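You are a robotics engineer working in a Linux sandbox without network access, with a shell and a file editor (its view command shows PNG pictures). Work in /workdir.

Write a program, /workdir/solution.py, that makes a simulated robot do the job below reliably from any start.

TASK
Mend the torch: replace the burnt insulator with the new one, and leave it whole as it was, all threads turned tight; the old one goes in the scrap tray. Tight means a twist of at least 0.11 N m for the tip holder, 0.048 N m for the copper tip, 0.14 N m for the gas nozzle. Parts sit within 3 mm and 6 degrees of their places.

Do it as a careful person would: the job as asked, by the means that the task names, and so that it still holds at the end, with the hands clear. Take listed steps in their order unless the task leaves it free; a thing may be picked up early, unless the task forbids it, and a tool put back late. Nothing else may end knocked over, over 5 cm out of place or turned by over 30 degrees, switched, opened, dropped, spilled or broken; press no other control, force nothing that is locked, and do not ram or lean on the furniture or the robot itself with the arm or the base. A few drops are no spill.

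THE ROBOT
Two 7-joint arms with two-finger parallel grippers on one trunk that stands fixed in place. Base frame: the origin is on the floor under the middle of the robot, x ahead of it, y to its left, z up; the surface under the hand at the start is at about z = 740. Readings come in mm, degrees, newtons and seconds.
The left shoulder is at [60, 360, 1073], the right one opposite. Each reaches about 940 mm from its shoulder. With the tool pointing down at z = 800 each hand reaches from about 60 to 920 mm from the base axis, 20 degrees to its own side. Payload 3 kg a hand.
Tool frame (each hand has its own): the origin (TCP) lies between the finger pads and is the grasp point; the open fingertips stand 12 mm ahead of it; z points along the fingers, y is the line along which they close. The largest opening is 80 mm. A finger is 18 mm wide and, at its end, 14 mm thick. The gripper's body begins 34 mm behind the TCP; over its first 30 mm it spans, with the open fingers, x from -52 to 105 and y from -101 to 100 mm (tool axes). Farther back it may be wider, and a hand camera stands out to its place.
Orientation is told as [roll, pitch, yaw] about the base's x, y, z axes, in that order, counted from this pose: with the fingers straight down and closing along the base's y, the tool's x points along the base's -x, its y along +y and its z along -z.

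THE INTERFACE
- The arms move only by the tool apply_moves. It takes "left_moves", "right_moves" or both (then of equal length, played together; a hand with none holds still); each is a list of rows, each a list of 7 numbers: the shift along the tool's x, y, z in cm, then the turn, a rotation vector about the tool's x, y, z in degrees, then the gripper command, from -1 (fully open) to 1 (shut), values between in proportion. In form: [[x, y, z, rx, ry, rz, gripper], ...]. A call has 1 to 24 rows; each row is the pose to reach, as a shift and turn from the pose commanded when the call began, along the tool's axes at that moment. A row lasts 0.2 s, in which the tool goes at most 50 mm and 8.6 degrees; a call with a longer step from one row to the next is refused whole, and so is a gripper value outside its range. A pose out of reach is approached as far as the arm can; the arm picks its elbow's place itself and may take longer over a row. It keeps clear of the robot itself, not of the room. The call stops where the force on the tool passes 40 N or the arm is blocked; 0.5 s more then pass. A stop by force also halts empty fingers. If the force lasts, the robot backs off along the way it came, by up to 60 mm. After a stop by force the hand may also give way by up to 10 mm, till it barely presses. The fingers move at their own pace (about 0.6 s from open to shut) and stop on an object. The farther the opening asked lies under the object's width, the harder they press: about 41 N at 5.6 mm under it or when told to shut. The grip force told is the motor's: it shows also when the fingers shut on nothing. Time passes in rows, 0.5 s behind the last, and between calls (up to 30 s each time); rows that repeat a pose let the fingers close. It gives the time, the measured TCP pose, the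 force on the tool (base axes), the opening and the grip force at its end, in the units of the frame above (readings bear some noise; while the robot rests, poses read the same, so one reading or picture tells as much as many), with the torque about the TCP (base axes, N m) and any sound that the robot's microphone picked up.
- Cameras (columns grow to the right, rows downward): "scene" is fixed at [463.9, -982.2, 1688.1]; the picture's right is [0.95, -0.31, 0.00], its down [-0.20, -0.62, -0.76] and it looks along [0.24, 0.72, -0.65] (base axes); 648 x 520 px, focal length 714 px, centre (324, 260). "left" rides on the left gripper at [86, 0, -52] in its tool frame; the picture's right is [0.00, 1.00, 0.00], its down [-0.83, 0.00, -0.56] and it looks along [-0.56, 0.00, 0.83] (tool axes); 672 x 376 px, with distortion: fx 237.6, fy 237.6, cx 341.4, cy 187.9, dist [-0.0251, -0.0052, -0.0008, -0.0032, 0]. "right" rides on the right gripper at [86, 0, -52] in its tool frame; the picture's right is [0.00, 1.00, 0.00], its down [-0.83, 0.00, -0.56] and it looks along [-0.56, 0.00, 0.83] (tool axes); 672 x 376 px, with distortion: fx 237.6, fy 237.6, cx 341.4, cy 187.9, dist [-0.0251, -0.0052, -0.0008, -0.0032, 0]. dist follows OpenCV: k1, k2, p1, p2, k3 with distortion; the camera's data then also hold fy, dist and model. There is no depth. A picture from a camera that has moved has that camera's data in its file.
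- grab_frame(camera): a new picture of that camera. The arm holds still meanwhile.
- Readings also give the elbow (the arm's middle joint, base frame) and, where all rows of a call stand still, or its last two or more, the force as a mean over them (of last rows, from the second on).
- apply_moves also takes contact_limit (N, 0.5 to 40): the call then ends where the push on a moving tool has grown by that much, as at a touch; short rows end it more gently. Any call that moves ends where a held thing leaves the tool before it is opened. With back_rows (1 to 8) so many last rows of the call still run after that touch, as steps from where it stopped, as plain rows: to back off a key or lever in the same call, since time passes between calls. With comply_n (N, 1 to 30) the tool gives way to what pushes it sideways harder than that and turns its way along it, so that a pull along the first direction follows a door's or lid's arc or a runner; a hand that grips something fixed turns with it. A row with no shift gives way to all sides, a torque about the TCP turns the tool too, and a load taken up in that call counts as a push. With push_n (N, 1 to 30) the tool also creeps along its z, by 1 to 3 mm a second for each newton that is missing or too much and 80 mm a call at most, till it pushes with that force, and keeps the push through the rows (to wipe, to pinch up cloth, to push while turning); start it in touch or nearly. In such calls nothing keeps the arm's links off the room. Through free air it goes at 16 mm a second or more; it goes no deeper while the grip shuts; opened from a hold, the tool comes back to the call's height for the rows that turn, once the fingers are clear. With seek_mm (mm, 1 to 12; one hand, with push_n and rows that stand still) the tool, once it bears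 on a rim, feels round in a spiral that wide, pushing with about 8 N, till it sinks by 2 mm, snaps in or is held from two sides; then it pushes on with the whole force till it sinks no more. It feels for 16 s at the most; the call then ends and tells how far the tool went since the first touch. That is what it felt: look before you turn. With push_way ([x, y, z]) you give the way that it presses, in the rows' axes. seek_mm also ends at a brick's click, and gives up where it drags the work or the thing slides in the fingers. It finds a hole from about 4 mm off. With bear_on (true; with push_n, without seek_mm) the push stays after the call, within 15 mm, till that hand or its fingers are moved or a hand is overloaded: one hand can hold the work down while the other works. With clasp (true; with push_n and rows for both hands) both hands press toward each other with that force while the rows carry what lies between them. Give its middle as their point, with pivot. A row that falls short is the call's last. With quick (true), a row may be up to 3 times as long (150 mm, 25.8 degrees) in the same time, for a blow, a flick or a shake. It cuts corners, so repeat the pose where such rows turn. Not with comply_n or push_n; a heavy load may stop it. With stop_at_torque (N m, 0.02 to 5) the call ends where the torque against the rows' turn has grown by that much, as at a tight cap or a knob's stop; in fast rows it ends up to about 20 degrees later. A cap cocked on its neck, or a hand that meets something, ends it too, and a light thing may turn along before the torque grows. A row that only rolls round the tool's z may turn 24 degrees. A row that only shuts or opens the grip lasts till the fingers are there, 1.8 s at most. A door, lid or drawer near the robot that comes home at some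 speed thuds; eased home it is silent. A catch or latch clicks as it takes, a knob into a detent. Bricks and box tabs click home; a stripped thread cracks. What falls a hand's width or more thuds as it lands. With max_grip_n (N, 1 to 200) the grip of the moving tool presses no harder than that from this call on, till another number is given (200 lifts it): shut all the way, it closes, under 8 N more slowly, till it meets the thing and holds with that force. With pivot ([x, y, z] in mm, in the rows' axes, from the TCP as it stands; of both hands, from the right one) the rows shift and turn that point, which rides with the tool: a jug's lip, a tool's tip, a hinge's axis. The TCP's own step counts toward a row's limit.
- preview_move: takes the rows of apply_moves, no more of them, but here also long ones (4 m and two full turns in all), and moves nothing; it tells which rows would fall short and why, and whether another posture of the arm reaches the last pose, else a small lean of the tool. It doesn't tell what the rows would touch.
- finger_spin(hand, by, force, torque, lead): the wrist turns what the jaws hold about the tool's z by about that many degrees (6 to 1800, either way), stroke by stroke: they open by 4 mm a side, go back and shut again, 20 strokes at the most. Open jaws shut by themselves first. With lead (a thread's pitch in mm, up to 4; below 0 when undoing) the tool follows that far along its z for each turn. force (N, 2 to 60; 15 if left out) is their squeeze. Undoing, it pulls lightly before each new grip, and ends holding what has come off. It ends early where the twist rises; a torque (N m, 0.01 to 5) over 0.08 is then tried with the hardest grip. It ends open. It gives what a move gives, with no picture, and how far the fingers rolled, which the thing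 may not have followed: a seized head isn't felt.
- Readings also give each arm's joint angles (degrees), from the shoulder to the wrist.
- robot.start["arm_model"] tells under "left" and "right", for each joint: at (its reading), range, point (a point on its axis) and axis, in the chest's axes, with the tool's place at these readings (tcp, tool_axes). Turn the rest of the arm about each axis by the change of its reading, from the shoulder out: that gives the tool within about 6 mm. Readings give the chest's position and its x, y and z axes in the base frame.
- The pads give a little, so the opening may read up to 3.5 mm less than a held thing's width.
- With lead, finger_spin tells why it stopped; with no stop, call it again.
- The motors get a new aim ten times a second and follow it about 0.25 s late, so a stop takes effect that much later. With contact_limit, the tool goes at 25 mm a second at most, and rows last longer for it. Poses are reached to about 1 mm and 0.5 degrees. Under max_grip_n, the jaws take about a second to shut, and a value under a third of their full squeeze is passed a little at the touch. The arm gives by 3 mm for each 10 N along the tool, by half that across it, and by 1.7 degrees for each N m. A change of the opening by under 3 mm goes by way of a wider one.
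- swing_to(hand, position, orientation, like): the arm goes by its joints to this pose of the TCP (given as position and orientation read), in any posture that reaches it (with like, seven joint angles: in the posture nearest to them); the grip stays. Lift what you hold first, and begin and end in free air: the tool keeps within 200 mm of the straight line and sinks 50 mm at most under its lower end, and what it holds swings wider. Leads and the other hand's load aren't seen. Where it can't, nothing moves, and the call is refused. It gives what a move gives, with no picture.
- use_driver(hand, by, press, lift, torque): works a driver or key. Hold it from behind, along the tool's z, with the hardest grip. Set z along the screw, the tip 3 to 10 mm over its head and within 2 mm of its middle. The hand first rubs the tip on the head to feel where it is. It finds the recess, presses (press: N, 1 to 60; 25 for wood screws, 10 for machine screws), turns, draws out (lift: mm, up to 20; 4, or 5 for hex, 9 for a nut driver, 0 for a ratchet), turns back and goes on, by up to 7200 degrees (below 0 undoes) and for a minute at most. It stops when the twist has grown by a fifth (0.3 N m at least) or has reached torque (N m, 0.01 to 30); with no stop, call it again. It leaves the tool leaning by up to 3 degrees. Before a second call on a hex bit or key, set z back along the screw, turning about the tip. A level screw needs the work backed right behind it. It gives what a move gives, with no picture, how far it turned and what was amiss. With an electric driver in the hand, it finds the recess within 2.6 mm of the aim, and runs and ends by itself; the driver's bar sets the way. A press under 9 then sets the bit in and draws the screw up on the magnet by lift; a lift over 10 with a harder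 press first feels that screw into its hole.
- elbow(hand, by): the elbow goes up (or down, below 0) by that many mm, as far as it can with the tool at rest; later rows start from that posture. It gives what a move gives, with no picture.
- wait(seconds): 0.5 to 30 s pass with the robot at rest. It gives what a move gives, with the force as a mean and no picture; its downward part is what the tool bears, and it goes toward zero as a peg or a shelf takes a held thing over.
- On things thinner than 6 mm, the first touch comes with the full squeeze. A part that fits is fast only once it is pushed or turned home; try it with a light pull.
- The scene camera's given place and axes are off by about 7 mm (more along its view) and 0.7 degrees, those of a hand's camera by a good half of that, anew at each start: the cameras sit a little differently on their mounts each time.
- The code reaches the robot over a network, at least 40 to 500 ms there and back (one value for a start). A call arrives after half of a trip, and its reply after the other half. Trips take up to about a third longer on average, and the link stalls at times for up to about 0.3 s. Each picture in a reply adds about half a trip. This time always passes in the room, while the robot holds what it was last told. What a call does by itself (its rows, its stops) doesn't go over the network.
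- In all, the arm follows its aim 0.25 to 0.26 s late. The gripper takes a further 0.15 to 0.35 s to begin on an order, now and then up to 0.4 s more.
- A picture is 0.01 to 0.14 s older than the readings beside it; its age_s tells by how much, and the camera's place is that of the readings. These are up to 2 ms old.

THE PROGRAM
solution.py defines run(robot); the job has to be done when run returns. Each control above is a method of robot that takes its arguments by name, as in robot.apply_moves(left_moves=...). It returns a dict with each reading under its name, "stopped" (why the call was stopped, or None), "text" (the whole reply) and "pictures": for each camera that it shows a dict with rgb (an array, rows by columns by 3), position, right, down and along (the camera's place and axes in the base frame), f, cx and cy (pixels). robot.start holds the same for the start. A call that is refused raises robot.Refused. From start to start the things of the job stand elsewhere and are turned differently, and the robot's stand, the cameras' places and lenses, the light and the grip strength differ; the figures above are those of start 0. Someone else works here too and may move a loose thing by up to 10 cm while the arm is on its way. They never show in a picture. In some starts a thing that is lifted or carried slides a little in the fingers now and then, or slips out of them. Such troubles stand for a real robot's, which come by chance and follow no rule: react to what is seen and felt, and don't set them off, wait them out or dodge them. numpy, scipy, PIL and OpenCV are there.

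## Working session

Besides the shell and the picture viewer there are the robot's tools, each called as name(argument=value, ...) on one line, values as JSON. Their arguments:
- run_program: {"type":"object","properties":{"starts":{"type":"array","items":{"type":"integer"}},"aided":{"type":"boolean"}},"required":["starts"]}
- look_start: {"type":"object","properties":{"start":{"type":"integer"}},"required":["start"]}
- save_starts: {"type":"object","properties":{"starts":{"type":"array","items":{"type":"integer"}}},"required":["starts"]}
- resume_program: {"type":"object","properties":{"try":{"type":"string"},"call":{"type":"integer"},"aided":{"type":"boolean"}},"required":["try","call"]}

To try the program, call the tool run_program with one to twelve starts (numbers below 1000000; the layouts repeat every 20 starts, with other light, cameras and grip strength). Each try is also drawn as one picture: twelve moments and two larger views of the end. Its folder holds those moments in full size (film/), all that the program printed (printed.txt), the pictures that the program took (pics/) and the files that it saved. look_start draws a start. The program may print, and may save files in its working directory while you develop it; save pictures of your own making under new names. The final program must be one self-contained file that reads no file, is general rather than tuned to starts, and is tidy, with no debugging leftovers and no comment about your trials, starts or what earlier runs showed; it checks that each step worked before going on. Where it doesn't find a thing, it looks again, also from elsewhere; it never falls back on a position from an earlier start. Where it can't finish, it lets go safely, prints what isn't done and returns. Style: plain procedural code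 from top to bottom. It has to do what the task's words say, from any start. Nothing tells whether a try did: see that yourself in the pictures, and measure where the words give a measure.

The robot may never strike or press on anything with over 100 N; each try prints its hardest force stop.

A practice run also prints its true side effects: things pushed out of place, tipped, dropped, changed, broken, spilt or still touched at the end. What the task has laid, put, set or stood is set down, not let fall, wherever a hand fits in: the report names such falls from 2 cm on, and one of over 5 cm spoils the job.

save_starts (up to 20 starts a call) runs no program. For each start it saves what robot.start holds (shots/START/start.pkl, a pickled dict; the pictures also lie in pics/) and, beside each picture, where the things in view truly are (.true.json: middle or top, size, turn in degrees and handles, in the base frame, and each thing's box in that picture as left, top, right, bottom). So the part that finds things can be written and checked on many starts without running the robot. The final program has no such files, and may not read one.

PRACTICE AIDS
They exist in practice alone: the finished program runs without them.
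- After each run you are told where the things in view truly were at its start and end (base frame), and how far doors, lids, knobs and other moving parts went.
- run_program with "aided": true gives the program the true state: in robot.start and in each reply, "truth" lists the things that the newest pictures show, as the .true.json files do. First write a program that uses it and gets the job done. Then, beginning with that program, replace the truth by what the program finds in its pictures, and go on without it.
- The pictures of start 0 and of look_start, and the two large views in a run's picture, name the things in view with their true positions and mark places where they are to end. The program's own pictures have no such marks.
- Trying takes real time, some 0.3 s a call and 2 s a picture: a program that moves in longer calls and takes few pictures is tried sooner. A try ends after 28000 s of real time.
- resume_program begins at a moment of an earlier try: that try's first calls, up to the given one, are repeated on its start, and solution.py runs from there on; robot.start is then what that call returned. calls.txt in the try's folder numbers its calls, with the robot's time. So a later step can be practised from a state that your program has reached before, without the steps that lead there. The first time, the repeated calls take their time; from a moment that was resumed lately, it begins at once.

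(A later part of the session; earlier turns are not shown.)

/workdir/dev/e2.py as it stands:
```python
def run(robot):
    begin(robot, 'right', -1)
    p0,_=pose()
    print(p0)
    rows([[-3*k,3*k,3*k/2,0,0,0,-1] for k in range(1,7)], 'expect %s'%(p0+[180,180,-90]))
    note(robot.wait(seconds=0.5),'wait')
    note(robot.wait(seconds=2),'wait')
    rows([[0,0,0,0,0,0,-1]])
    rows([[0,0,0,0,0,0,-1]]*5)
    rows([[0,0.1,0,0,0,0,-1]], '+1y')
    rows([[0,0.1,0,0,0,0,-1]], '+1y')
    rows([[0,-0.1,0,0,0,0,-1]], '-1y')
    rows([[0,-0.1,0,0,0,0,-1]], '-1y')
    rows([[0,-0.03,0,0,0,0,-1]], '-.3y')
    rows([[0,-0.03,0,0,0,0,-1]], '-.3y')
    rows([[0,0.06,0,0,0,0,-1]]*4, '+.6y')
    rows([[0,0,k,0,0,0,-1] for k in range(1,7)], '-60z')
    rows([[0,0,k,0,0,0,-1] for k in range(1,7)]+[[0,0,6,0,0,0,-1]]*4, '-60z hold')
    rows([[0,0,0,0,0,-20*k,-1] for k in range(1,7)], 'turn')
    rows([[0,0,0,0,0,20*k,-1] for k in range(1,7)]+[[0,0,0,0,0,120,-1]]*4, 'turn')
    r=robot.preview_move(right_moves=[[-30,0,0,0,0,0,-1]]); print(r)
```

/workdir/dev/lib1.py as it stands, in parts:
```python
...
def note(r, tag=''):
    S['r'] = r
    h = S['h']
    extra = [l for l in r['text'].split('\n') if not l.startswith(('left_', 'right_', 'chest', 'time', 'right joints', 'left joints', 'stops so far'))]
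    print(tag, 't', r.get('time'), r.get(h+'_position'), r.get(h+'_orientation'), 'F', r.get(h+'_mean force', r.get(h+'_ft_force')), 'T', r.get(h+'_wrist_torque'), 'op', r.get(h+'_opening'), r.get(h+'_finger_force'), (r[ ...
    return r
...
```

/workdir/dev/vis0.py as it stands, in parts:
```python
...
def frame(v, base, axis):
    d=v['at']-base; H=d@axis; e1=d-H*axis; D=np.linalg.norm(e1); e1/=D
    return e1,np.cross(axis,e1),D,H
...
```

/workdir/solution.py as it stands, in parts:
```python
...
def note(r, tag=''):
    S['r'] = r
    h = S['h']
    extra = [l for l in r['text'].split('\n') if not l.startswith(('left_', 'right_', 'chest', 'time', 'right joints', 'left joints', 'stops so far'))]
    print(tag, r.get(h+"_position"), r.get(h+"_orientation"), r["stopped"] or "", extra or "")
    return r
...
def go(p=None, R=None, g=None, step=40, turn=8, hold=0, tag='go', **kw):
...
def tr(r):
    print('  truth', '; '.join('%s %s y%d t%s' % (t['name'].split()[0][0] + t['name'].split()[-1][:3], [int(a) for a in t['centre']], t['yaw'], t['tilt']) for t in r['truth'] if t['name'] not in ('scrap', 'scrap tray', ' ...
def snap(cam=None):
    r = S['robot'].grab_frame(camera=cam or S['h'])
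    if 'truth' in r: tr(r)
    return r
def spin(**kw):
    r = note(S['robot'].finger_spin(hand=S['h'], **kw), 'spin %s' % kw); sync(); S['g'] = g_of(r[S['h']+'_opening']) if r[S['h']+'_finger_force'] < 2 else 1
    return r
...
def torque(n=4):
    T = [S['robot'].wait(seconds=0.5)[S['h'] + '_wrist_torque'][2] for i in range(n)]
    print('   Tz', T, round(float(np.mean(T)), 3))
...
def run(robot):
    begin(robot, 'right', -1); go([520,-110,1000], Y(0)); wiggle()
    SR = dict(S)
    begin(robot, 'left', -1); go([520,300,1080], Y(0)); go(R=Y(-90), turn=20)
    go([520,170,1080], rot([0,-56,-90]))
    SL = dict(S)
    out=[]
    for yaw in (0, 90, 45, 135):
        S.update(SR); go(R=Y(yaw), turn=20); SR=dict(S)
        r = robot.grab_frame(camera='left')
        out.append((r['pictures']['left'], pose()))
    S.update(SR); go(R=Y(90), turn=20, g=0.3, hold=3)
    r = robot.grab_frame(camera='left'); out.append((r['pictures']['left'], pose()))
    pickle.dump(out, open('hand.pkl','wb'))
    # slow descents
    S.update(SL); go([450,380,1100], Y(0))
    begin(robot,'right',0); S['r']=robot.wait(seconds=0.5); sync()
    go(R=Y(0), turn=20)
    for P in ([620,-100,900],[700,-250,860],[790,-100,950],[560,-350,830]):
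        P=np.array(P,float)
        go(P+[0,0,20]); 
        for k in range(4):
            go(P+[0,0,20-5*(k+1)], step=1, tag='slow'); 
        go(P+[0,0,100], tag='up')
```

```bash
mkdir -p /workdir/src; cd /workdir/src; cat > a_head.py <<'E'
"""Mend the torch: strip it down to its insulator, change that, and build it up again.

Lengths are in mm and angles in degrees, in the robot's base frame. A pose of a hand is its place,
its yaw about the vertical and its pitch about the line along which the fingers close.
"""
import cv2
import numpy as np
from scipy.optimize import least_squares
from scipy.spatial.transform import Rotation

TABLE = 740.0
UP = np.array([0.0, 0.0, 1.0])
HANDS = ('left', 'right')
SIDE = {'left': 1, 'right': -1}

# outline: (height over the part's foot, radius); grip: height of the TCP over the foot; width: between
# the pads there; seat: height of the foot over the table when the part is on the torch; tips: the lean
# from which it still comes to stand; squeeze: the grip force that carries it.
PARTS = {
    'nozzle': dict(outline=[(0, 13.5), (6, 14.3), (55, 14.3), (83, 10.5)], grip=59, width=28.0, seat=66, tips=8,
                   squeeze=30, lead=2.0, turns=3.0, twist=0.14),
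    'diffuser': dict(outline=[(0, 10), (15, 10)], grip=15, width=20.0, seat=102, tips=30, squeeze=20),
    'holder': dict(outline=[(0, 9.2), (12, 9.2), (12, 6.5), (28, 6.5), (28, 6.05), (42, 6.05), (56, 3.2)], grip=26,
                   width=12.6, seat=90, tips=10, squeeze=30, lead=1.5, turns=4.0, twist=0.11),
    'burnt': dict(outline=[(0, 10), (12, 10)], grip=15, width=20.0, seat=78, tips=35, squeeze=20),
    'new': dict(outline=[(0, 10), (12, 10)], grip=15, width=20.0, seat=78, tips=35, squeeze=20),
}
STUD_TOP = TABLE + 98
TRAY_HALF = np.array([60.0, 45.0])
TRAY_FLOOR, TRAY_RIM = TABLE + 4, TABLE + 30
CARD_WIDTH, CARD_DEPTH, CARD_HEIGHT = 420.0, 193.0, 265.0

LINK = {}    # the robot and its newest reply
ARMS = {}    # for each hand: the commanded pose and opening, what it holds, its camera's correction
WORLD = {}   # what is known of the torch, the tray, the leaflet and the table
LOOSE = {}   # for each part on the table: its foot and its axis


class Trouble(Exception):
    """A step that could not be done."""


def unit(vector):
    return np.asarray(vector, float) / np.linalg.norm(vector)


def heading(degrees):
    return np.array([np.cos(np.radians(degrees)), np.sin(np.radians(degrees)), 0.0])


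def bearing(vector):
    return np.degrees(np.arctan2(vector[1], vector[0]))


def at_height(place, z):
    return np.array([place[0], place[1], z], float)


def apart(a, b):
    return np.hypot(a[0] - b[0], a[1] - b[1])


def length_of(name):
    return PARTS[name]['outline'][-1][0]


def radius_of(name):
    return max(radius for _, radius in PARTS[name]['outline'])
E
cat > b_motion.py <<'E'


# ---------------------------------------------------------------- moving the arms

def tool_axes(yaw, pitch=0.0):
    return Rotation.from_euler('ZY', [yaw, pitch], degrees=True).as_matrix() @ np.diag([-1.0, 1.0, -1.0])


def reading(hand, what):
    return np.array(LINK['reply'][hand + '_' + what], float)


def measured_axes(hand):
    turn = Rotation.from_euler('xyz', reading(hand, 'orientation'), degrees=True)
    return turn.as_matrix() @ np.diag([-1.0, 1.0, -1.0])


def adopt_measured_pose(hand):
    arm = ARMS[hand]
    _, pitch, yaw = reading(hand, 'orientation')
    arm.update(place=reading(hand, 'position'), axes=measured_axes(hand), pitch=pitch,
               yaw=arm['yaw'] + (yaw - arm['yaw'] + 180) % 360 - 180)


def play(hand, way, **options):
    """Run the poses (place, yaw, pitch, opening) as one call; tells why it stopped, or None."""
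    arm = ARMS[hand]
    rows = [[*(arm['axes'].T @ (place - arm['place']) / 10).tolist(),
             *Rotation.from_matrix(arm['axes'].T @ tool_axes(yaw, pitch)).as_rotvec(degrees=True).tolist(),
             float(np.clip(1 - gap / 40, -1, 1))] for place, yaw, pitch, gap in way]
    reply = LINK['reply'] = LINK['robot'].apply_moves(**{hand + '_moves': rows}, **options)
    stop = reply['stopped'] or ('out of reach' if 'as far as the arm can' in reply['text'] else None)
    before = arm['place']
    place, yaw, pitch, gap = way[-1]
    arm.update(place=np.array(place, float), yaw=yaw, pitch=pitch, axes=tool_axes(yaw, pitch), gap=gap)
    if stop and "on the row's line" in stop and np.linalg.norm(place - before) > 0.1:
        line = unit(place - before)
        arm['place'] = before + line * (line @ (reading(hand, 'position') - before))
    elif stop or 'push_n' in options:
        adopt_measured_pose(hand)
    return stop


def straight(start, end, step, turn):
    """The rows from one pose (place, yaw, pitch, opening) to another."""
    swing = np.hypot(end[1] - start[1], end[2] - start[2])
    count = max(1, int(np.ceil(max(np.linalg.norm(end[0] - start[0]) / step, swing / turn))))
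    return [(*(a + (b - a) * k / count for a, b in zip(start[:3], end[:3])), end[3]) for k in range(1, count + 1)]


def commanded(hand):
    arm = ARMS[hand]
    return arm['place'], arm['yaw'], arm['pitch'], arm['gap']


def move(hand, place=None, yaw=None, pitch=None, gap=None, step=35.0, turn=8.0, **options):
    """Go straight to a pose; what is left out stays as it is."""
    now = commanded(hand)
    goal = tuple(old if new is None else new for old, new in zip(now, (place, yaw, pitch, gap)))
    way = straight(now, goal, step, turn)
    for first in range(0, len(way), 24):
        stop = play(hand, way[first:first + 24], **options)
        if stop:
            return stop
    return None


def set_gap(hand, gap, **options):
    return play(hand, [(*commanded(hand)[:3], gap)] * 2, **options)


def settle(hand, goal, within=0.5):
    """Bring the measured TCP onto the goal: the joints stop a little short of what they are told."""
    for attempt in range(6):
        miss = goal - reading(hand, 'position')
        if np.linalg.norm(miss[:2]) < within and abs(miss[2]) < 1.0:
            break
        if attempt >= 2:
            ARMS[hand]['place'] = ARMS[hand]['place'] - 0.7 * miss
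        _, yaw, pitch, gap = commanded(hand)
        nudge = np.clip(miss, -2.5, 2.5)
        if play(hand, [(goal + share * nudge, yaw, pitch, gap) for share in (1.0, 0.5, 0.0)]):
            break


def lower_until_touch(hand, z, force=3.0, step=1.2):
    """Sink gently to the height z; tells whether something was met on the way."""
    return move(hand, at_height(ARMS[hand]['place'], z), step=step, contact_limit=force) is not None
E
cat > c_room.py <<'E'


# ---------------------------------------------------------------- reach and room

def shoulder(hand):
    return np.array([60.0, 360.0 * SIDE[hand], 1073.0])


def facing(hand, place):
    """The yaw at which the camera is on the shoulder's side of the place."""
    return bearing(place - shoulder(hand))


def yaw_choices(hand, place, step=10):
    """The yaws that the last joint allows at this place."""
    return facing(hand, place) - SIDE[hand] * np.arange(-100, 191, step)


def spare_reach(hand, place, yaw, pitch):
    along = tool_axes(yaw, pitch)[:, 2]
    span = place - 207 * along - shoulder(hand)
    axial = span @ along
    across = np.linalg.norm(span - axial * along)
    return min(719 - np.hypot(across - 88, axial), apart(place, shoulder(hand)) - 250)


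def box_points(low, high, spacing):
    """Points on the faces of a box."""
    ticks = [np.linspace(a, b, max(2, int(np.ceil((b - a) / spacing)) + 1)) for a, b in zip(low, high)]
    grid = np.stack(np.meshgrid(*ticks), -1).reshape(-1, 3)
    return grid[(np.isclose(grid, low) | np.isclose(grid, high)).any(1)]


HAND_BODY = np.vstack([box_points((-26, -101, -70), (26, 101, -34), 12), box_points((-32, -101, -150), (32, 101, -70), 30),
                       box_points((-52, -17, -80), (-30, 17, -45), 12), box_points((70, -13, -82), (105, 13, -40), 12),
                       box_points((-45, -45, -280), (45, 45, -110), 45)])


def finger_points(gap):
    one = np.vstack([box_points((-9, gap / 2, -8), (9, gap / 2 + 14, 12), 7),
                     box_points((-11, gap / 2, -34), (11, gap / 2 + 26, -10), 9)])
    return np.vstack([one, one * [1, -1, 1]])


def part_points(name, foot, axis, around=12):
    """Points on the rims of a part."""
    first = unit(np.cross(axis, (0, 1, 0) if abs(axis[1]) < 0.9 else (1, 0, 0)))
    angles = np.linspace(0, 2 * np.pi, around, endpoint=False)[:, None]
    circle = np.cos(angles) * first + np.sin(angles) * np.cross(axis, first)
    return np.vstack([foot + height * axis + radius * circle for height, radius in PARTS[name]['outline']])


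def block(origin, yaw, low, high, lean=0.0):
    """An obstacle: a box between two corners, in a frame at the origin."""
    axes = Rotation.from_euler('ZY', [yaw, lean], degrees=True).as_matrix()
    low, high = np.array(low, float), np.array(high, float)
    return origin + axes @ (low + high) / 2, axes, (high - low) / 2


def stack_top():
    return max([STUD_TOP] + [TABLE + PARTS[name]['seat'] + length_of(name) for name in WORLD['stack']])


def obstacles(skip=()):
    blocks = []
    if 'axis' in WORLD:
        axis, yaw = WORLD['axis'], WORLD['mount']
        blocks += [block(axis, yaw, (30, -41, 0), (151, 41, 12)), block(axis, yaw, (60, -26, 0), (121, 26, 46)),
                   block(axis, yaw, (-12, -12, 0), (213, 12, 35)), block(axis, yaw, (154, -18, 0), (201, 18, 43))]
        if 'stack' not in skip:
            blocks.append(block(axis, yaw, (-14, -14, 0), (14, 14, stack_top() - TABLE)))
    if 'tray' in WORLD:
        (middle, yaw), (x, y), rim = WORLD['tray'], TRAY_HALF, TRAY_RIM - TABLE
        blocks += [block(middle, yaw, low, high) for low, high in (
            ((-x, -y, 0), (x, 4 - y, rim)), ((-x, y - 4, 0), (x, y, rim)),
            ((-x, -y, 0), (4 - x, y, rim)), ((x - 4, -y, 0), (x, y, rim)))]
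    if 'card' in WORLD:
        foot, yaw, half = WORLD['card']
        lean = np.degrees(np.arctan2(CARD_DEPTH / 2, CARD_HEIGHT))
        blocks += [block(foot, yaw, (0, -half, 0), (100, half, np.hypot(CARD_DEPTH / 2, CARD_HEIGHT)), lean),
                   block(foot, yaw, (CARD_DEPTH / 2, -half, 0), (CARD_DEPTH, half, CARD_HEIGHT))]
    for name, (foot, axis) in LOOSE.items():
        if name not in skip:
            radius = radius_of(name)
            blocks.append(block(foot, bearing(axis), (-radius, -radius, 0), (radius, radius, length_of(name)),
                                np.degrees(np.arccos(np.clip(axis[2], -1, 1)))))
    return blocks


def room(points, blocks):
    """How far each of the points is from the nearest obstacle."""
    gaps = np.full(len(points), 300.0)
    for middle, axes, half in blocks:
        gaps = np.minimum(gaps, np.linalg.norm(np.maximum(np.abs((points - middle) @ axes) - half, 0), axis=1))
    return gaps


def clearance(place, yaw, pitch, outer, blocks):
    """The room round the hand in a pose; outer are its fingers and its load, which may come down to the table."""
    points = place + np.vstack([HAND_BODY, outer]) @ tool_axes(yaw, pitch).T
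    return min(room(points, blocks).min(), points[:len(HAND_BODY), 2].min() - TABLE)


def best_pose(hand, poses, gap, blocks, wish=25.0):
    """Of the poses (place, yaw, pitch, cost), the one in reach with the most room: (worth, place, yaw, pitch)."""
    fingers, best = finger_points(gap), None
    for place, yaw, pitch, cost in sorted(poses, key=lambda pose: pose[3]):
        if best and wish - cost <= best[0]:
            break
        if spare_reach(hand, place, yaw, pitch) < 5:
            continue
        free = clearance(place, yaw, pitch, fingers, blocks)
        worth = min(free, wish) - cost - 3 * max(0.0, 10 - free)
        if free > 3 and (best is None or worth > best[0]):
            best = (worth, place, yaw, pitch)
    return best


def travel(hand, place, yaw, pitch=0.0, gap=None):
    """Go up as far as the things on the way need, across and down to the pose."""
    arm = ARMS[hand]
    now = commanded(hand)
    gap = arm['gap'] if gap is None else gap
    outer = finger_points(PARTS[arm['load']['name']]['width'] if arm['load'] else max(gap, arm['gap']))
    if arm['load']:
        outer = np.vstack([outer, part_points(**arm['load'])])
    blocks = obstacles()
    options = []
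    for z in max(now[0][2], place[2]) + np.arange(0, 300, 15):
        way = straight((at_height(now[0], z), *now[1:]), (at_height(place, z), yaw, pitch, gap), 15, 10)
        if min(spare_reach(hand, *pose[:3]) for pose in way) < 0 and options:
            break
        options.append((min(clearance(*pose[:3], outer, blocks) for pose in way), z))
        if options[-1][0] >= 18:
            break
    free, z = max(options)
    if free < 4:
        raise Trouble('no free way for the %s hand' % hand)
    step = 25.0 if arm['load'] else 40.0
    stop = move(hand, at_height(now[0], z), step=step) if z > now[0][2] + 3 else None
    if not stop:
        stop = move(hand, at_height(place, z), yaw, pitch, gap, step=step)
    if not stop and z > place[2] + 0.1:
        stop = move(hand, place, step=step)
    return stop


def rest(hand):
    """Take the hand up and out of the other one's way."""
    place = np.array([420.0, 380.0 * SIDE[hand], 1100.0])
    now = ARMS[hand]['place']
    if now[2] < 960:
        move(hand, at_height(now, 960))
    move(hand, place, 0.0, 0.0)


def free_spot(hands, near):
    """A place on the table, in easy reach of the hands, with room to pick a part up there again."""
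    spots = WORLD['table']
    easy = np.ones(len(spots), bool)
    for hand in hands:
        distance = np.linalg.norm((spots - shoulder(hand))[:, :2], axis=1)
        easy &= (distance > 380) & (distance < 720)
    spots = spots[easy]
    blocks = obstacles()
    free = np.minimum(room(spots + 10 * UP, blocks), room(spots + 60 * UP, blocks) - 35)
    worth = np.minimum(free, 105) - 0.15 * np.linalg.norm((spots - near)[:, :2], axis=1)
    return spots[np.argmax(worth)]
E
cat > d_aided.py <<'E'


# ---------------------------------------------------------------- aided stand-ins
TRUE = {}
NAMES = {'nozzle': 'gas nozzle', 'diffuser': 'gas diffuser', 'holder': 'tip holder', 'burnt': 'burnt insulator', 'new': 'new insulator'}
def shoot(camera):
    r = LINK['robot'].grab_frame(camera=camera)
    T = {t['name']: t for t in r['truth']}
    TRUE.update(T)
    return T

def survey():
    TRUE.update({t['name']: t for t in LINK['robot'].start['truth']})
    n = TRUE['gas nozzle']['centre']
    hand = 'right' if n[1] <= 20 else 'left'
    rest('left' if hand == 'right' else 'right')
    move(hand, np.array([n[0] - 150, n[1], 1040.]), 0., 0.); shoot(hand)
    WORLD.update(axis=at_height(n, TABLE), mount=-90., tray=(at_height(TRUE['scrap tray']['centre'], TABLE), TRUE['scrap tray']['yaw']))
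    c = TRUE['leaflet']; yaw = c['yaw'] + 90
    WORLD['card'] = (at_height(c['centre'], TABLE) - heading(yaw) * CARD_DEPTH / 2, yaw, 215)
    WORLD['table'] = np.array([(x, y, TABLE) for x in range(400, 800, 10) for y in range(-400, 400, 10)], float)
    LOOSE['new'] = (at_height(TRUE['new insulator']['centre'], TABLE), UP)
    a = WORLD['axis']
    for yaw, dz, back in ((-90, 185, 25), (-30, 185, 25), (30, 215, 0), (90, 185, 25)):
        travel(hand, a + dz * UP - back * heading(yaw), yaw); shoot(hand)
    return hand

def sight(hand, name):
    T = shoot(hand)
    t = T.get(NAMES[name])
    if t is None: return None
    if t['tilt'] > 10: raise Trouble('%s is tilted' % name)
    return at_height(t['centre'], TABLE), UP

def sight_tray(hand):
    t = shoot(hand)['scrap tray']
    return at_height(t['centre'], TABLE), t['yaw']

def sight_load(hand):
    shoot(hand)
    return True
E
cat > e_handle.py <<'E'


# ---------------------------------------------------------------- picking up and setting down

def holds(hand, name):
    return abs(float(reading(hand, 'opening')) - PARTS[name]['width']) < 3.0


def take_load(hand, name, foot, axis):
    axes = measured_axes(hand)
    ARMS[hand]['load'] = dict(name=name, foot=axes.T @ (foot - reading(hand, 'position')), axis=axes.T @ axis)


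def grasp_pose(hand, name):
    """The best pose in which the hand can close on a part that stands on the table."""
    foot, _ = LOOSE[name]
    poses = []
    for pitch in (0, 8, -8, 16, -16, 24, -24, 30, 36, 42):
        tips = 12 * np.cos(np.radians(pitch)) + 9 * abs(np.sin(np.radians(pitch)))
        place = foot + max(PARTS[name]['grip'], tips + 2.5) * UP
        poses += [(place, yaw, pitch, 0.5 * abs(pitch) + 8 * bool(pitch) + 0.03 * abs(yaw - facing(hand, place)))
                  for yaw in yaw_choices(hand, place)]
    return best_pose(hand, poses, PARTS[name]['width'] + 14, obstacles(skip=[name]))


def pick_up(hand, name):
    """Take a part from the table; False where this hand cannot get at it."""
    part = PARTS[name]
    for _ in range(6):
        pose = grasp_pose(hand, name)
        if pose is None:
            return False
        _, place, yaw, pitch = pose
        travel(hand, at_height(place, LOOSE[name][0][2] + length_of(name) + 45), yaw, pitch, gap=part['width'] + 30)
        seen = sight(hand, name)
        if seen is None:
            raise Trouble('lost')
        moved = apart(seen[0], LOOSE[name][0])
        shift = seen[0] - LOOSE[name][0]
        LOOSE[name] = seen
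        if moved > 6:
            continue
        place = place + shift
        over = at_height(place, seen[0][2] + length_of(name) + 20)
        move(hand, over, gap=part['width'] + 14)
        settle(hand, over, 1.0)
        if move(hand, place, step=4, contact_limit=5):
            move(hand, over)
            continue
        settle(hand, place)
        set_gap(hand, 0, max_grip_n=part['squeeze'])
        if holds(hand, name):
            take_load(hand, name, *LOOSE.pop(name))
            move(hand, place + 30 * UP, step=10)
            return True
        set_gap(hand, part['width'] + 14)
        move(hand, over)
    raise Trouble('could not pick up the ' + name)


def let_go(hand):
    """Open the fingers a little and lift them clear of the part."""
    arm = ARMS[hand]
    name = arm['load']['name']
    top = (arm['place'] + part_points(**arm['load']) @ arm['axes'].T)[:, 2].max()
    set_gap(hand, PARTS[name]['width'] + 12)
    arm['load'] = None
    move(hand, at_height(arm['place'], top + 40), step=15)


def lowest_point(load, yaw, pitch):
    return (part_points(**load) @ tool_axes(yaw, pitch).T)[:, 2].min()


def set_down_pose(hand, spots, leans):
    """The best pose that puts the foot of the held part on one of the spots (place, cost)."""
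    load = ARMS[hand]['load']
    upright = -np.degrees(np.arctan2(-load['axis'][0], -load['axis'][2]))
    poses = []
    for spot, cost in spots:
        for lean in leans:
            pitch = upright + lean
            drop = lowest_point(load, 0, pitch)
            for yaw in yaw_choices(hand, spot, 15):
                place = at_height(spot - tool_axes(yaw, pitch) @ load['foot'], spot[2] - drop)
                poses.append((place, yaw, pitch, cost + 0.6 * abs(lean) + 0.03 * abs(yaw - facing(hand, spot))))
    return best_pose(hand, poses, PARTS[load['name']]['width'] + 12, obstacles())


def set_down(hand, place):
    """From above the place, sink until the held part stands, and let it go."""
    move(hand, place + 8 * UP, step=5, contact_limit=4)
    if not lower_until_touch(hand, place[2] - 12):
        raise Trouble('found nothing to set the part on')
    let_go(hand)


def park(hand, hands=None):
    """Stand the held part on a free spot of the table."""
    name = ARMS[hand]['load']['name']
    spot = free_spot(hands or [hand], WORLD['axis'])
    _, place, yaw, pitch = set_down_pose(hand, [(spot, 0)], [0])
    travel(hand, place + 30 * UP, yaw, pitch)
    sight_load(hand)
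    set_down(hand, place)
    LOOSE[name] = (spot, UP)
    LOOSE[name] = sight(hand, name)


def other(hand):
    return HANDS[1 - HANDS.index(hand)]


def fetch(hand, name):
    """Get a part into the hand, held along the fingers."""
    if not pick_up(hand, name):
        rest(hand)
        if not pick_up(other(hand), name):
            raise Trouble('the %s is out of reach' % name)
        park(other(hand), HANDS)
        rest(other(hand))
        pick_up(hand, name)
    if ARMS[hand]['pitch']:
        park(hand)
        pick_up(hand, name)


def tray_pose(hand):
    middle, yaw = WORLD['tray']
    spots = [(at_height(middle + x * heading(yaw) + y * heading(yaw + 90), TRAY_FLOOR), 0.15 * np.hypot(x, y))
             for x in (0, -16, 16, -32, 32) for y in (0, -18, 18)]
    return set_down_pose(hand, spots, (0, 8, -8, 16, 24, 30))


def scrap(hand):
    """Set the held burnt insulator down in the tray."""
    for _ in range(5):
        pose = tray_pose(hand)
        if pose is None:
            park(hand, HANDS)
            rest(hand)
            pick_up(other(hand), 'burnt')
            scrap(other(hand))
            rest(other(hand))
            return
        _, place, yaw, pitch = pose
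        travel(hand, place + 90 * UP, yaw, pitch)
        before, WORLD['tray'] = WORLD['tray'], sight_tray(hand)
        if apart(before[0], WORLD['tray'][0]) < 5:
            set_down(hand, place)
            shoot(hand)
            return
E
cat > f_torch.py <<'E'


# ---------------------------------------------------------------- work on the torch

SWING = 70.0   # a stroke turns the hand from this far on one side to this far on the other


def on_axis(z):
    return at_height(WORLD['axis'], z)


def seated_grip(name):
    return TABLE + PARTS[name]['seat'] + PARTS[name]['grip']


def reach_onto_torch(hand, name, z, yaw):
    """Come down over the torch with open fingers, to the height z."""
    gap = PARTS[name]['width'] + 16
    over = on_axis(stack_top() + 35)
    travel(hand, over, yaw, gap=gap)
    settle(hand, over, 1.0)
    if move(hand, on_axis(z), step=5, contact_limit=6):
        move(hand, over)
        raise Trouble('the fingers met something on the way to the ' + name)
    settle(hand, on_axis(z))


def feel_axis(hand):
    """Pinch the nozzle from two sides: each time the fingers draw the TCP onto its middle."""
    z = seated_grip('nozzle')
    reach_onto_torch(hand, 'nozzle', z, 45.0)
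    for yaw in (45.0, -45.0):
        move(hand, on_axis(z), yaw, turn=22)
        set_gap(hand, 0, max_grip_n=200)
        if not holds(hand, 'nozzle'):
            raise Trouble('the nozzle is not between the fingers')
        across = heading(yaw + 90)
        WORLD['axis'] = WORLD['axis'] + across * (across @ (reading(hand, 'position') - WORLD['axis']))
        set_gap(hand, PARTS['nozzle']['width'] + 12)
    print('axis', WORLD['axis'])


def stroke(hand, name, z, start, end, turn=22.0, **options):
    """Open, turn the hand to the start, shut at the height z, and turn to the end along the thread."""
    part = PARTS[name]
    wide = part['width'] + 9
    opened = (*commanded(hand)[:3], wide)
    ready = (on_axis(z), start, 0.0, wide)
    shut = (*ready[:3], 0.0)
    way = [opened] * 2 + straight(opened, ready, 10, 22) + [shut] * 2
    turning = straight(shut, (on_axis(z + part['lead'] * (end - start) / 360), end, 0.0, 0.0), 10, turn)
    return play(hand, way + turning, **options)


def comes_off(hand):
    """Pull lightly: a part that is off its thread rises with the hand."""
    place, before = ARMS[hand]['place'], reading(hand, 'position')[2]
    move(hand, place + 4.5 * UP, step=1.5)
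    if reading(hand, 'position')[2] - before > 2.8 and reading(hand, 'ft_force')[2] > -5:
        return True
    move(hand, place)
    return False


def lift_off(hand, name, foot):
    """Draw the held part straight up off the torch."""
    take_load(hand, name, on_axis(foot), UP)
    WORLD['stack'].remove(name)
    rise = stack_top() + 22 - foot
    if move(hand, on_axis(ARMS[hand]['place'][2] + rise), step=5, contact_limit=12):
        raise Trouble('the %s does not come off' % name)


def unscrew(hand, name):
    part = PARTS[name]
    z, turned = seated_grip(name), 0.0
    if apart(ARMS[hand]['place'], WORLD['axis']) > 5 or ARMS[hand]['place'][2] > z + 5:
        reach_onto_torch(hand, name, z, -SWING)
    while turned < 360 * (part['turns'] + 3):
        stop = stroke(hand, name, z + part['lead'] * turned / 360, -SWING, SWING, max_grip_n=200)
        if stop or not holds(hand, name):
            raise Trouble('could not turn the ' + name)
        turned += 2 * SWING
        if turned > 360 * (part['turns'] - 0.7) and comes_off(hand):
            print(name, 'off after', turned)
            lift_off(hand, name, reading(hand, 'position')[2] - part['grip'])
            return
    raise Trouble('the %s does not come off its thread' % name)


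def pull_off(hand, name):
    reach_onto_torch(hand, name, seated_grip(name), 0.0)
    set_gap(hand, 0, max_grip_n=PARTS[name]['squeeze'])
    if not holds(hand, name):
        raise Trouble('the %s is not between the fingers' % name)
    lift_off(hand, name, TABLE + PARTS[name]['seat'])


def slide_on(hand, name, foot, yaw, off=(0, 0, 0)):
    """Lower the held part over the torch until its foot is at the given height."""
    load = ARMS[hand]['load']
    below = tool_axes(yaw) @ load['foot']
    top = stack_top()
    travel(hand, on_axis(top + 22) - below, yaw)
    sight_load(hand)
    over = on_axis(top + 3) - below + off
    move(hand, over, step=5)
    settle(hand, over)
    lower_until_touch(hand, foot - below[2] - 6, force=4, step=1.5)
    print(name, 'foot at', reading(hand, 'position')[2] + below[2], 'for', foot)
    shoot(hand)


def put_on(hand, name):
    fetch(hand, name)
    slide_on(hand, name, TABLE + PARTS[name]['seat'], 0.0)
    let_go(hand)
    WORLD['stack'].append(name)
    shoot(hand)


def screw_on(hand, name):
    part = PARTS[name]
    fetch(hand, name)
    slide_on(hand, name, TABLE + part['seat'] + part['lead'] * part['turns'], SWING)
    z = reading(hand, 'position')[2] - 1.0
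    move(hand, on_axis(z - part['lead'] * 2 * SWING / 360), -SWING, turn=15)
    turned = 2 * SWING
    ARMS[hand]['load'] = None
    while turned < 360 * (part['turns'] + 2):
        stop = stroke(hand, name, z - part['lead'] * turned / 360, SWING, -SWING, max_grip_n=30, stop_at_torque=0.1)
        turned += SWING - ARMS[hand]['yaw']
        if stop:
            break
    print(name, 'turned', turned)
    shoot(hand)
    WORLD['stack'].append(name)
    for k in range(8):
        move(hand, yaw=ARMS[hand]['yaw'] - 4)
        if reading(hand, 'wrist_torque')[2] > 0.22: break
    set_gap(hand, part['width'] + 12)
    move(hand, on_axis(stack_top() + 40), step=15)
    shoot(hand)


def run(robot):
    LINK.update(robot=robot, reply=robot.start)
    WORLD.update(stack=['burnt', 'holder', 'diffuser', 'nozzle'])
    for hand in HANDS:
        ARMS[hand] = dict(yaw=0.0, gap=80.0, load=None)
        adopt_measured_pose(hand)
    try:
        hand = survey()
        feel_axis(hand)
        unscrew(hand, 'nozzle'); shoot(hand); park(hand)
        pull_off(hand, 'diffuser'); shoot(hand); park(hand)
        unscrew(hand, 'holder'); shoot(hand); park(hand)
        pull_off(hand, 'burnt'); shoot(hand); scrap(hand)
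        put_on(hand, 'new')
        screw_on(hand, 'holder')
        put_on(hand, 'diffuser')
        screw_on(hand, 'nozzle')
        rest(hand)
        print('DONE')
    except Trouble as e:
        print('TROUBLE', e)
        shoot(hand); shoot('scene')
E
cat > z_spy.py <<'E'


# ---------------------------------------------------------------- dev logging
import sys as _sys, json as _json, pickle as _pickle
_job = run
class _Spy:
    def __init__(s, robot): s.r = robot; s.start = robot.start; s.Refused = robot.Refused; s.n = 0; s.log = open('log.txt', 'w'); s.shots = []
    def __getattr__(s, name):
        def call(**kw):
            f = _sys._getframe(1); chain = []
            while f and f.f_code.co_name not in ('run', '<module>'):
                if f.f_code.co_name not in ('play', 'move'): chain.append(f.f_code.co_name)
                f = f.f_back
            where = '<'.join(chain[:3])
            r = getattr(s.r, name)(**kw); s.n += 1
            if name == 'grab_frame':
                T = r.get('truth', [])
                s.log.write('%3d PIC %s %s | %s\n' % (s.n, kw['camera'], where, '; '.join('%s %s y%d t%s' % (t['name'].split()[0][0] + t['name'].split()[-1][:3], [int(a) for a in t['centre']], t['yaw'], t['tilt']) for t in T if t['name'] not in ('scrap', 'leaflet'))))
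                c = kw['camera']
                s.shots.append(dict(n=s.n, camera=c, where=where, truth=T, reply={k: v for k, v in LINK['reply'].items() if k not in ('pictures', 'text', 'arm_model')}, arm=_pickle.loads(_pickle.dumps(ARMS.get(c))), stack=list(WORLD.get('stack', [])), axis=WORLD.get('axis')))
                _pickle.dump(s.shots, open('shots.pkl', 'wb'))
            elif name != 'preview_move':
                h = kw.get('hand') or ('left' if 'left_moves' in kw else 'right' if 'right_moves' in kw else s.h); s.h = h
                extra = [l[:90] for l in r['text'].split('\n') if not l.startswith(('left_', 'right_', 'chest', 'time', 'right joints', 'left joints', 'stops so far')) and l != r['stopped']]
                s.log.write('%3d %.0f %s %s %s %s F%s T%.2f op%s/%.0f %s %s\n' % (s.n, r['time'], h[0], where, r[h + '_position'], r[h + '_orientation'], r[h + '_ft_force'], r[h + '_wrist_torque'][2], r[h + '_opening'], r[h + '_finger_force'], (r['stopped'] or '').replace('stopped in ', '').replace('the force on the tool', 'F').replace('(%s hand)' % h, '')[:60], extra or ''))
            s.log.flush()
            return r
        return call
def run(robot):
    spy = _Spy(robot)
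    import builtins
    globals()['print'] = lambda *a: (spy.log.write('   # ' + ' '.join(map(str, a)) + '\n'), builtins.print(*a))
    np.set_printoptions(precision=1, suppress=True)
    _job(spy)
E
cat a_head.py b_motion.py c_room.py d_aided.py e_handle.py f_torch.py z_spy.py > ../solution.py; cd ..; python -c "
import solution as s, numpy as np
print(len(s.HAND_BODY), len(s.finger_points(30)))
for p in (0,20,-20):
    R=s.tool_axes(30,p); a=R.T@s.UP; print(p, -np.degrees(np.arctan2(-a[0], -a[2])), R[:,2])
"
```

```text
562 200
0 0.0 [ 0.  0. -1.]
20 20.0 [-0.29619813 -0.17101007 -0.93969262]
-20 -20.0 [ 0.29619813  0.17101007 -0.93969262]
```

run_program(starts=[0,3,18], aided=true)

```text
start 0: the program ran to its end; ended at 562 s after 281 calls; force stops 0; side effects: none; picture: runs/015_start0/film.png
truly, at the start (base frame, mm): new insulator middle [674.0, -246.0, 746.0], turned 96.0 degrees; gas nozzle middle [760.0, -100.0, 847.0], turned -90.0 degrees; scrap top [766.0, 59.0, 744.0], turned -178.0 degrees; scrap tray middle [766.0, 59.0, 755.0], turned -178.0 degrees
truly, at the end (base frame, mm): new insulator middle [761.0, -100.0, 824.0], turned 105.0 degrees; tip holder middle [760.0, -100.0, 844.0], turned 7.0 degrees; copper tip middle [760.0, -100.0, 870.0], turned 7.0 degrees; gas nozzle middle [760.0, -100.0, 847.0], turned -38.0 degrees; burnt insulator middle [767.0, 59.0, 750.0], turned -57.0 degrees; scrap top [766.0, 59.0, 744.0], turned -178.0 degrees
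axis [ 760.1 -100.2  740. ]
nozzle off after 1120.0
holder off after 1540.0
new foot at 818.1014182663324 for 818.0
holder foot at 836.0053004026202 for 836.0
holder turned 1461.4
diffuser foot at 856.7014952824426 for 842.0
nozzle foot at 811.7030984590915 for 812.0
nozzle turned 1069.5
DONE

start 3: the program crashed; ended at 5 s after 3 calls; force stops 0; side effects: none; picture: runs/015_start3/film.png
truly, at the start (base frame, mm): new insulator middle [864.0, 39.0, 746.0], turned 17.0 degrees; gas nozzle middle [810.0, -100.0, 847.0], turned -90.0 degrees; scrap top [702.0, -58.0, 744.0], turned -94.0 degrees
truly, at the end (base frame, mm): new insulator middle [864.0, 39.0, 746.0], turned 17.0 degrees; gas nozzle middle [810.0, -100.0, 847.0], turned -90.0 degrees; scrap top [702.0, -58.0, 744.0], turned -94.0 degrees; scrap tray middle [702.0, -58.0, 755.0], turned -94.0 degrees
Traceback (most recent call last):
  File "solution.py", line 718, in run
    _job(spy)
    ~~~~^^^^^
  File "solution.py", line 670, in run
    hand = survey()
  File "solution.py", line 343, in survey
    c = TRUE['leaflet']; yaw = c['yaw'] + 90
        ~~~~^^^^^^^^^^^
KeyError: 'leaflet'

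start 18: the program ran to its end; ended at 252 s after 112 calls; force stops 0; side effects: none; picture: runs/015_start18/film.png
truly, at the start (base frame, mm): new insulator middle [642.0, 90.0, 746.0], turned 48.0 degrees; gas nozzle middle [660.0, 50.0, 847.0], turned -90.0 degrees; scrap top [468.0, -44.0, 744.0], turned -56.0 degrees; scrap tray middle [468.0, -44.0, 755.0], turned -56.0 degrees; leaflet middle [821.0, 126.0, 873.0], turned -87.0 degrees
truly, at the end (base frame, mm): new insulator middle [642.0, 90.0, 746.0], turned 48.0 degrees; gas diffuser middle [579.0, 319.0, 747.0], turned -98.0 degrees; tip holder middle [440.0, 310.0, 754.0], turned -69.0 degrees; copper tip middle [440.0, 310.0, 780.0], turned -69.0 degrees; gas nozzle middle [521.0, 171.0, 781.0], turned -145.0 degrees; burnt insulator middle [468.0, -44.0, 750.0], turned -80.0 degrees; scrap top [468.0, -44.0, 744.0], turned -56.0 degrees
axis [660.1  50.  740. ]
nozzle off after 1120.0
holder off after 1540.0
TROUBLE the new is out of reach
```

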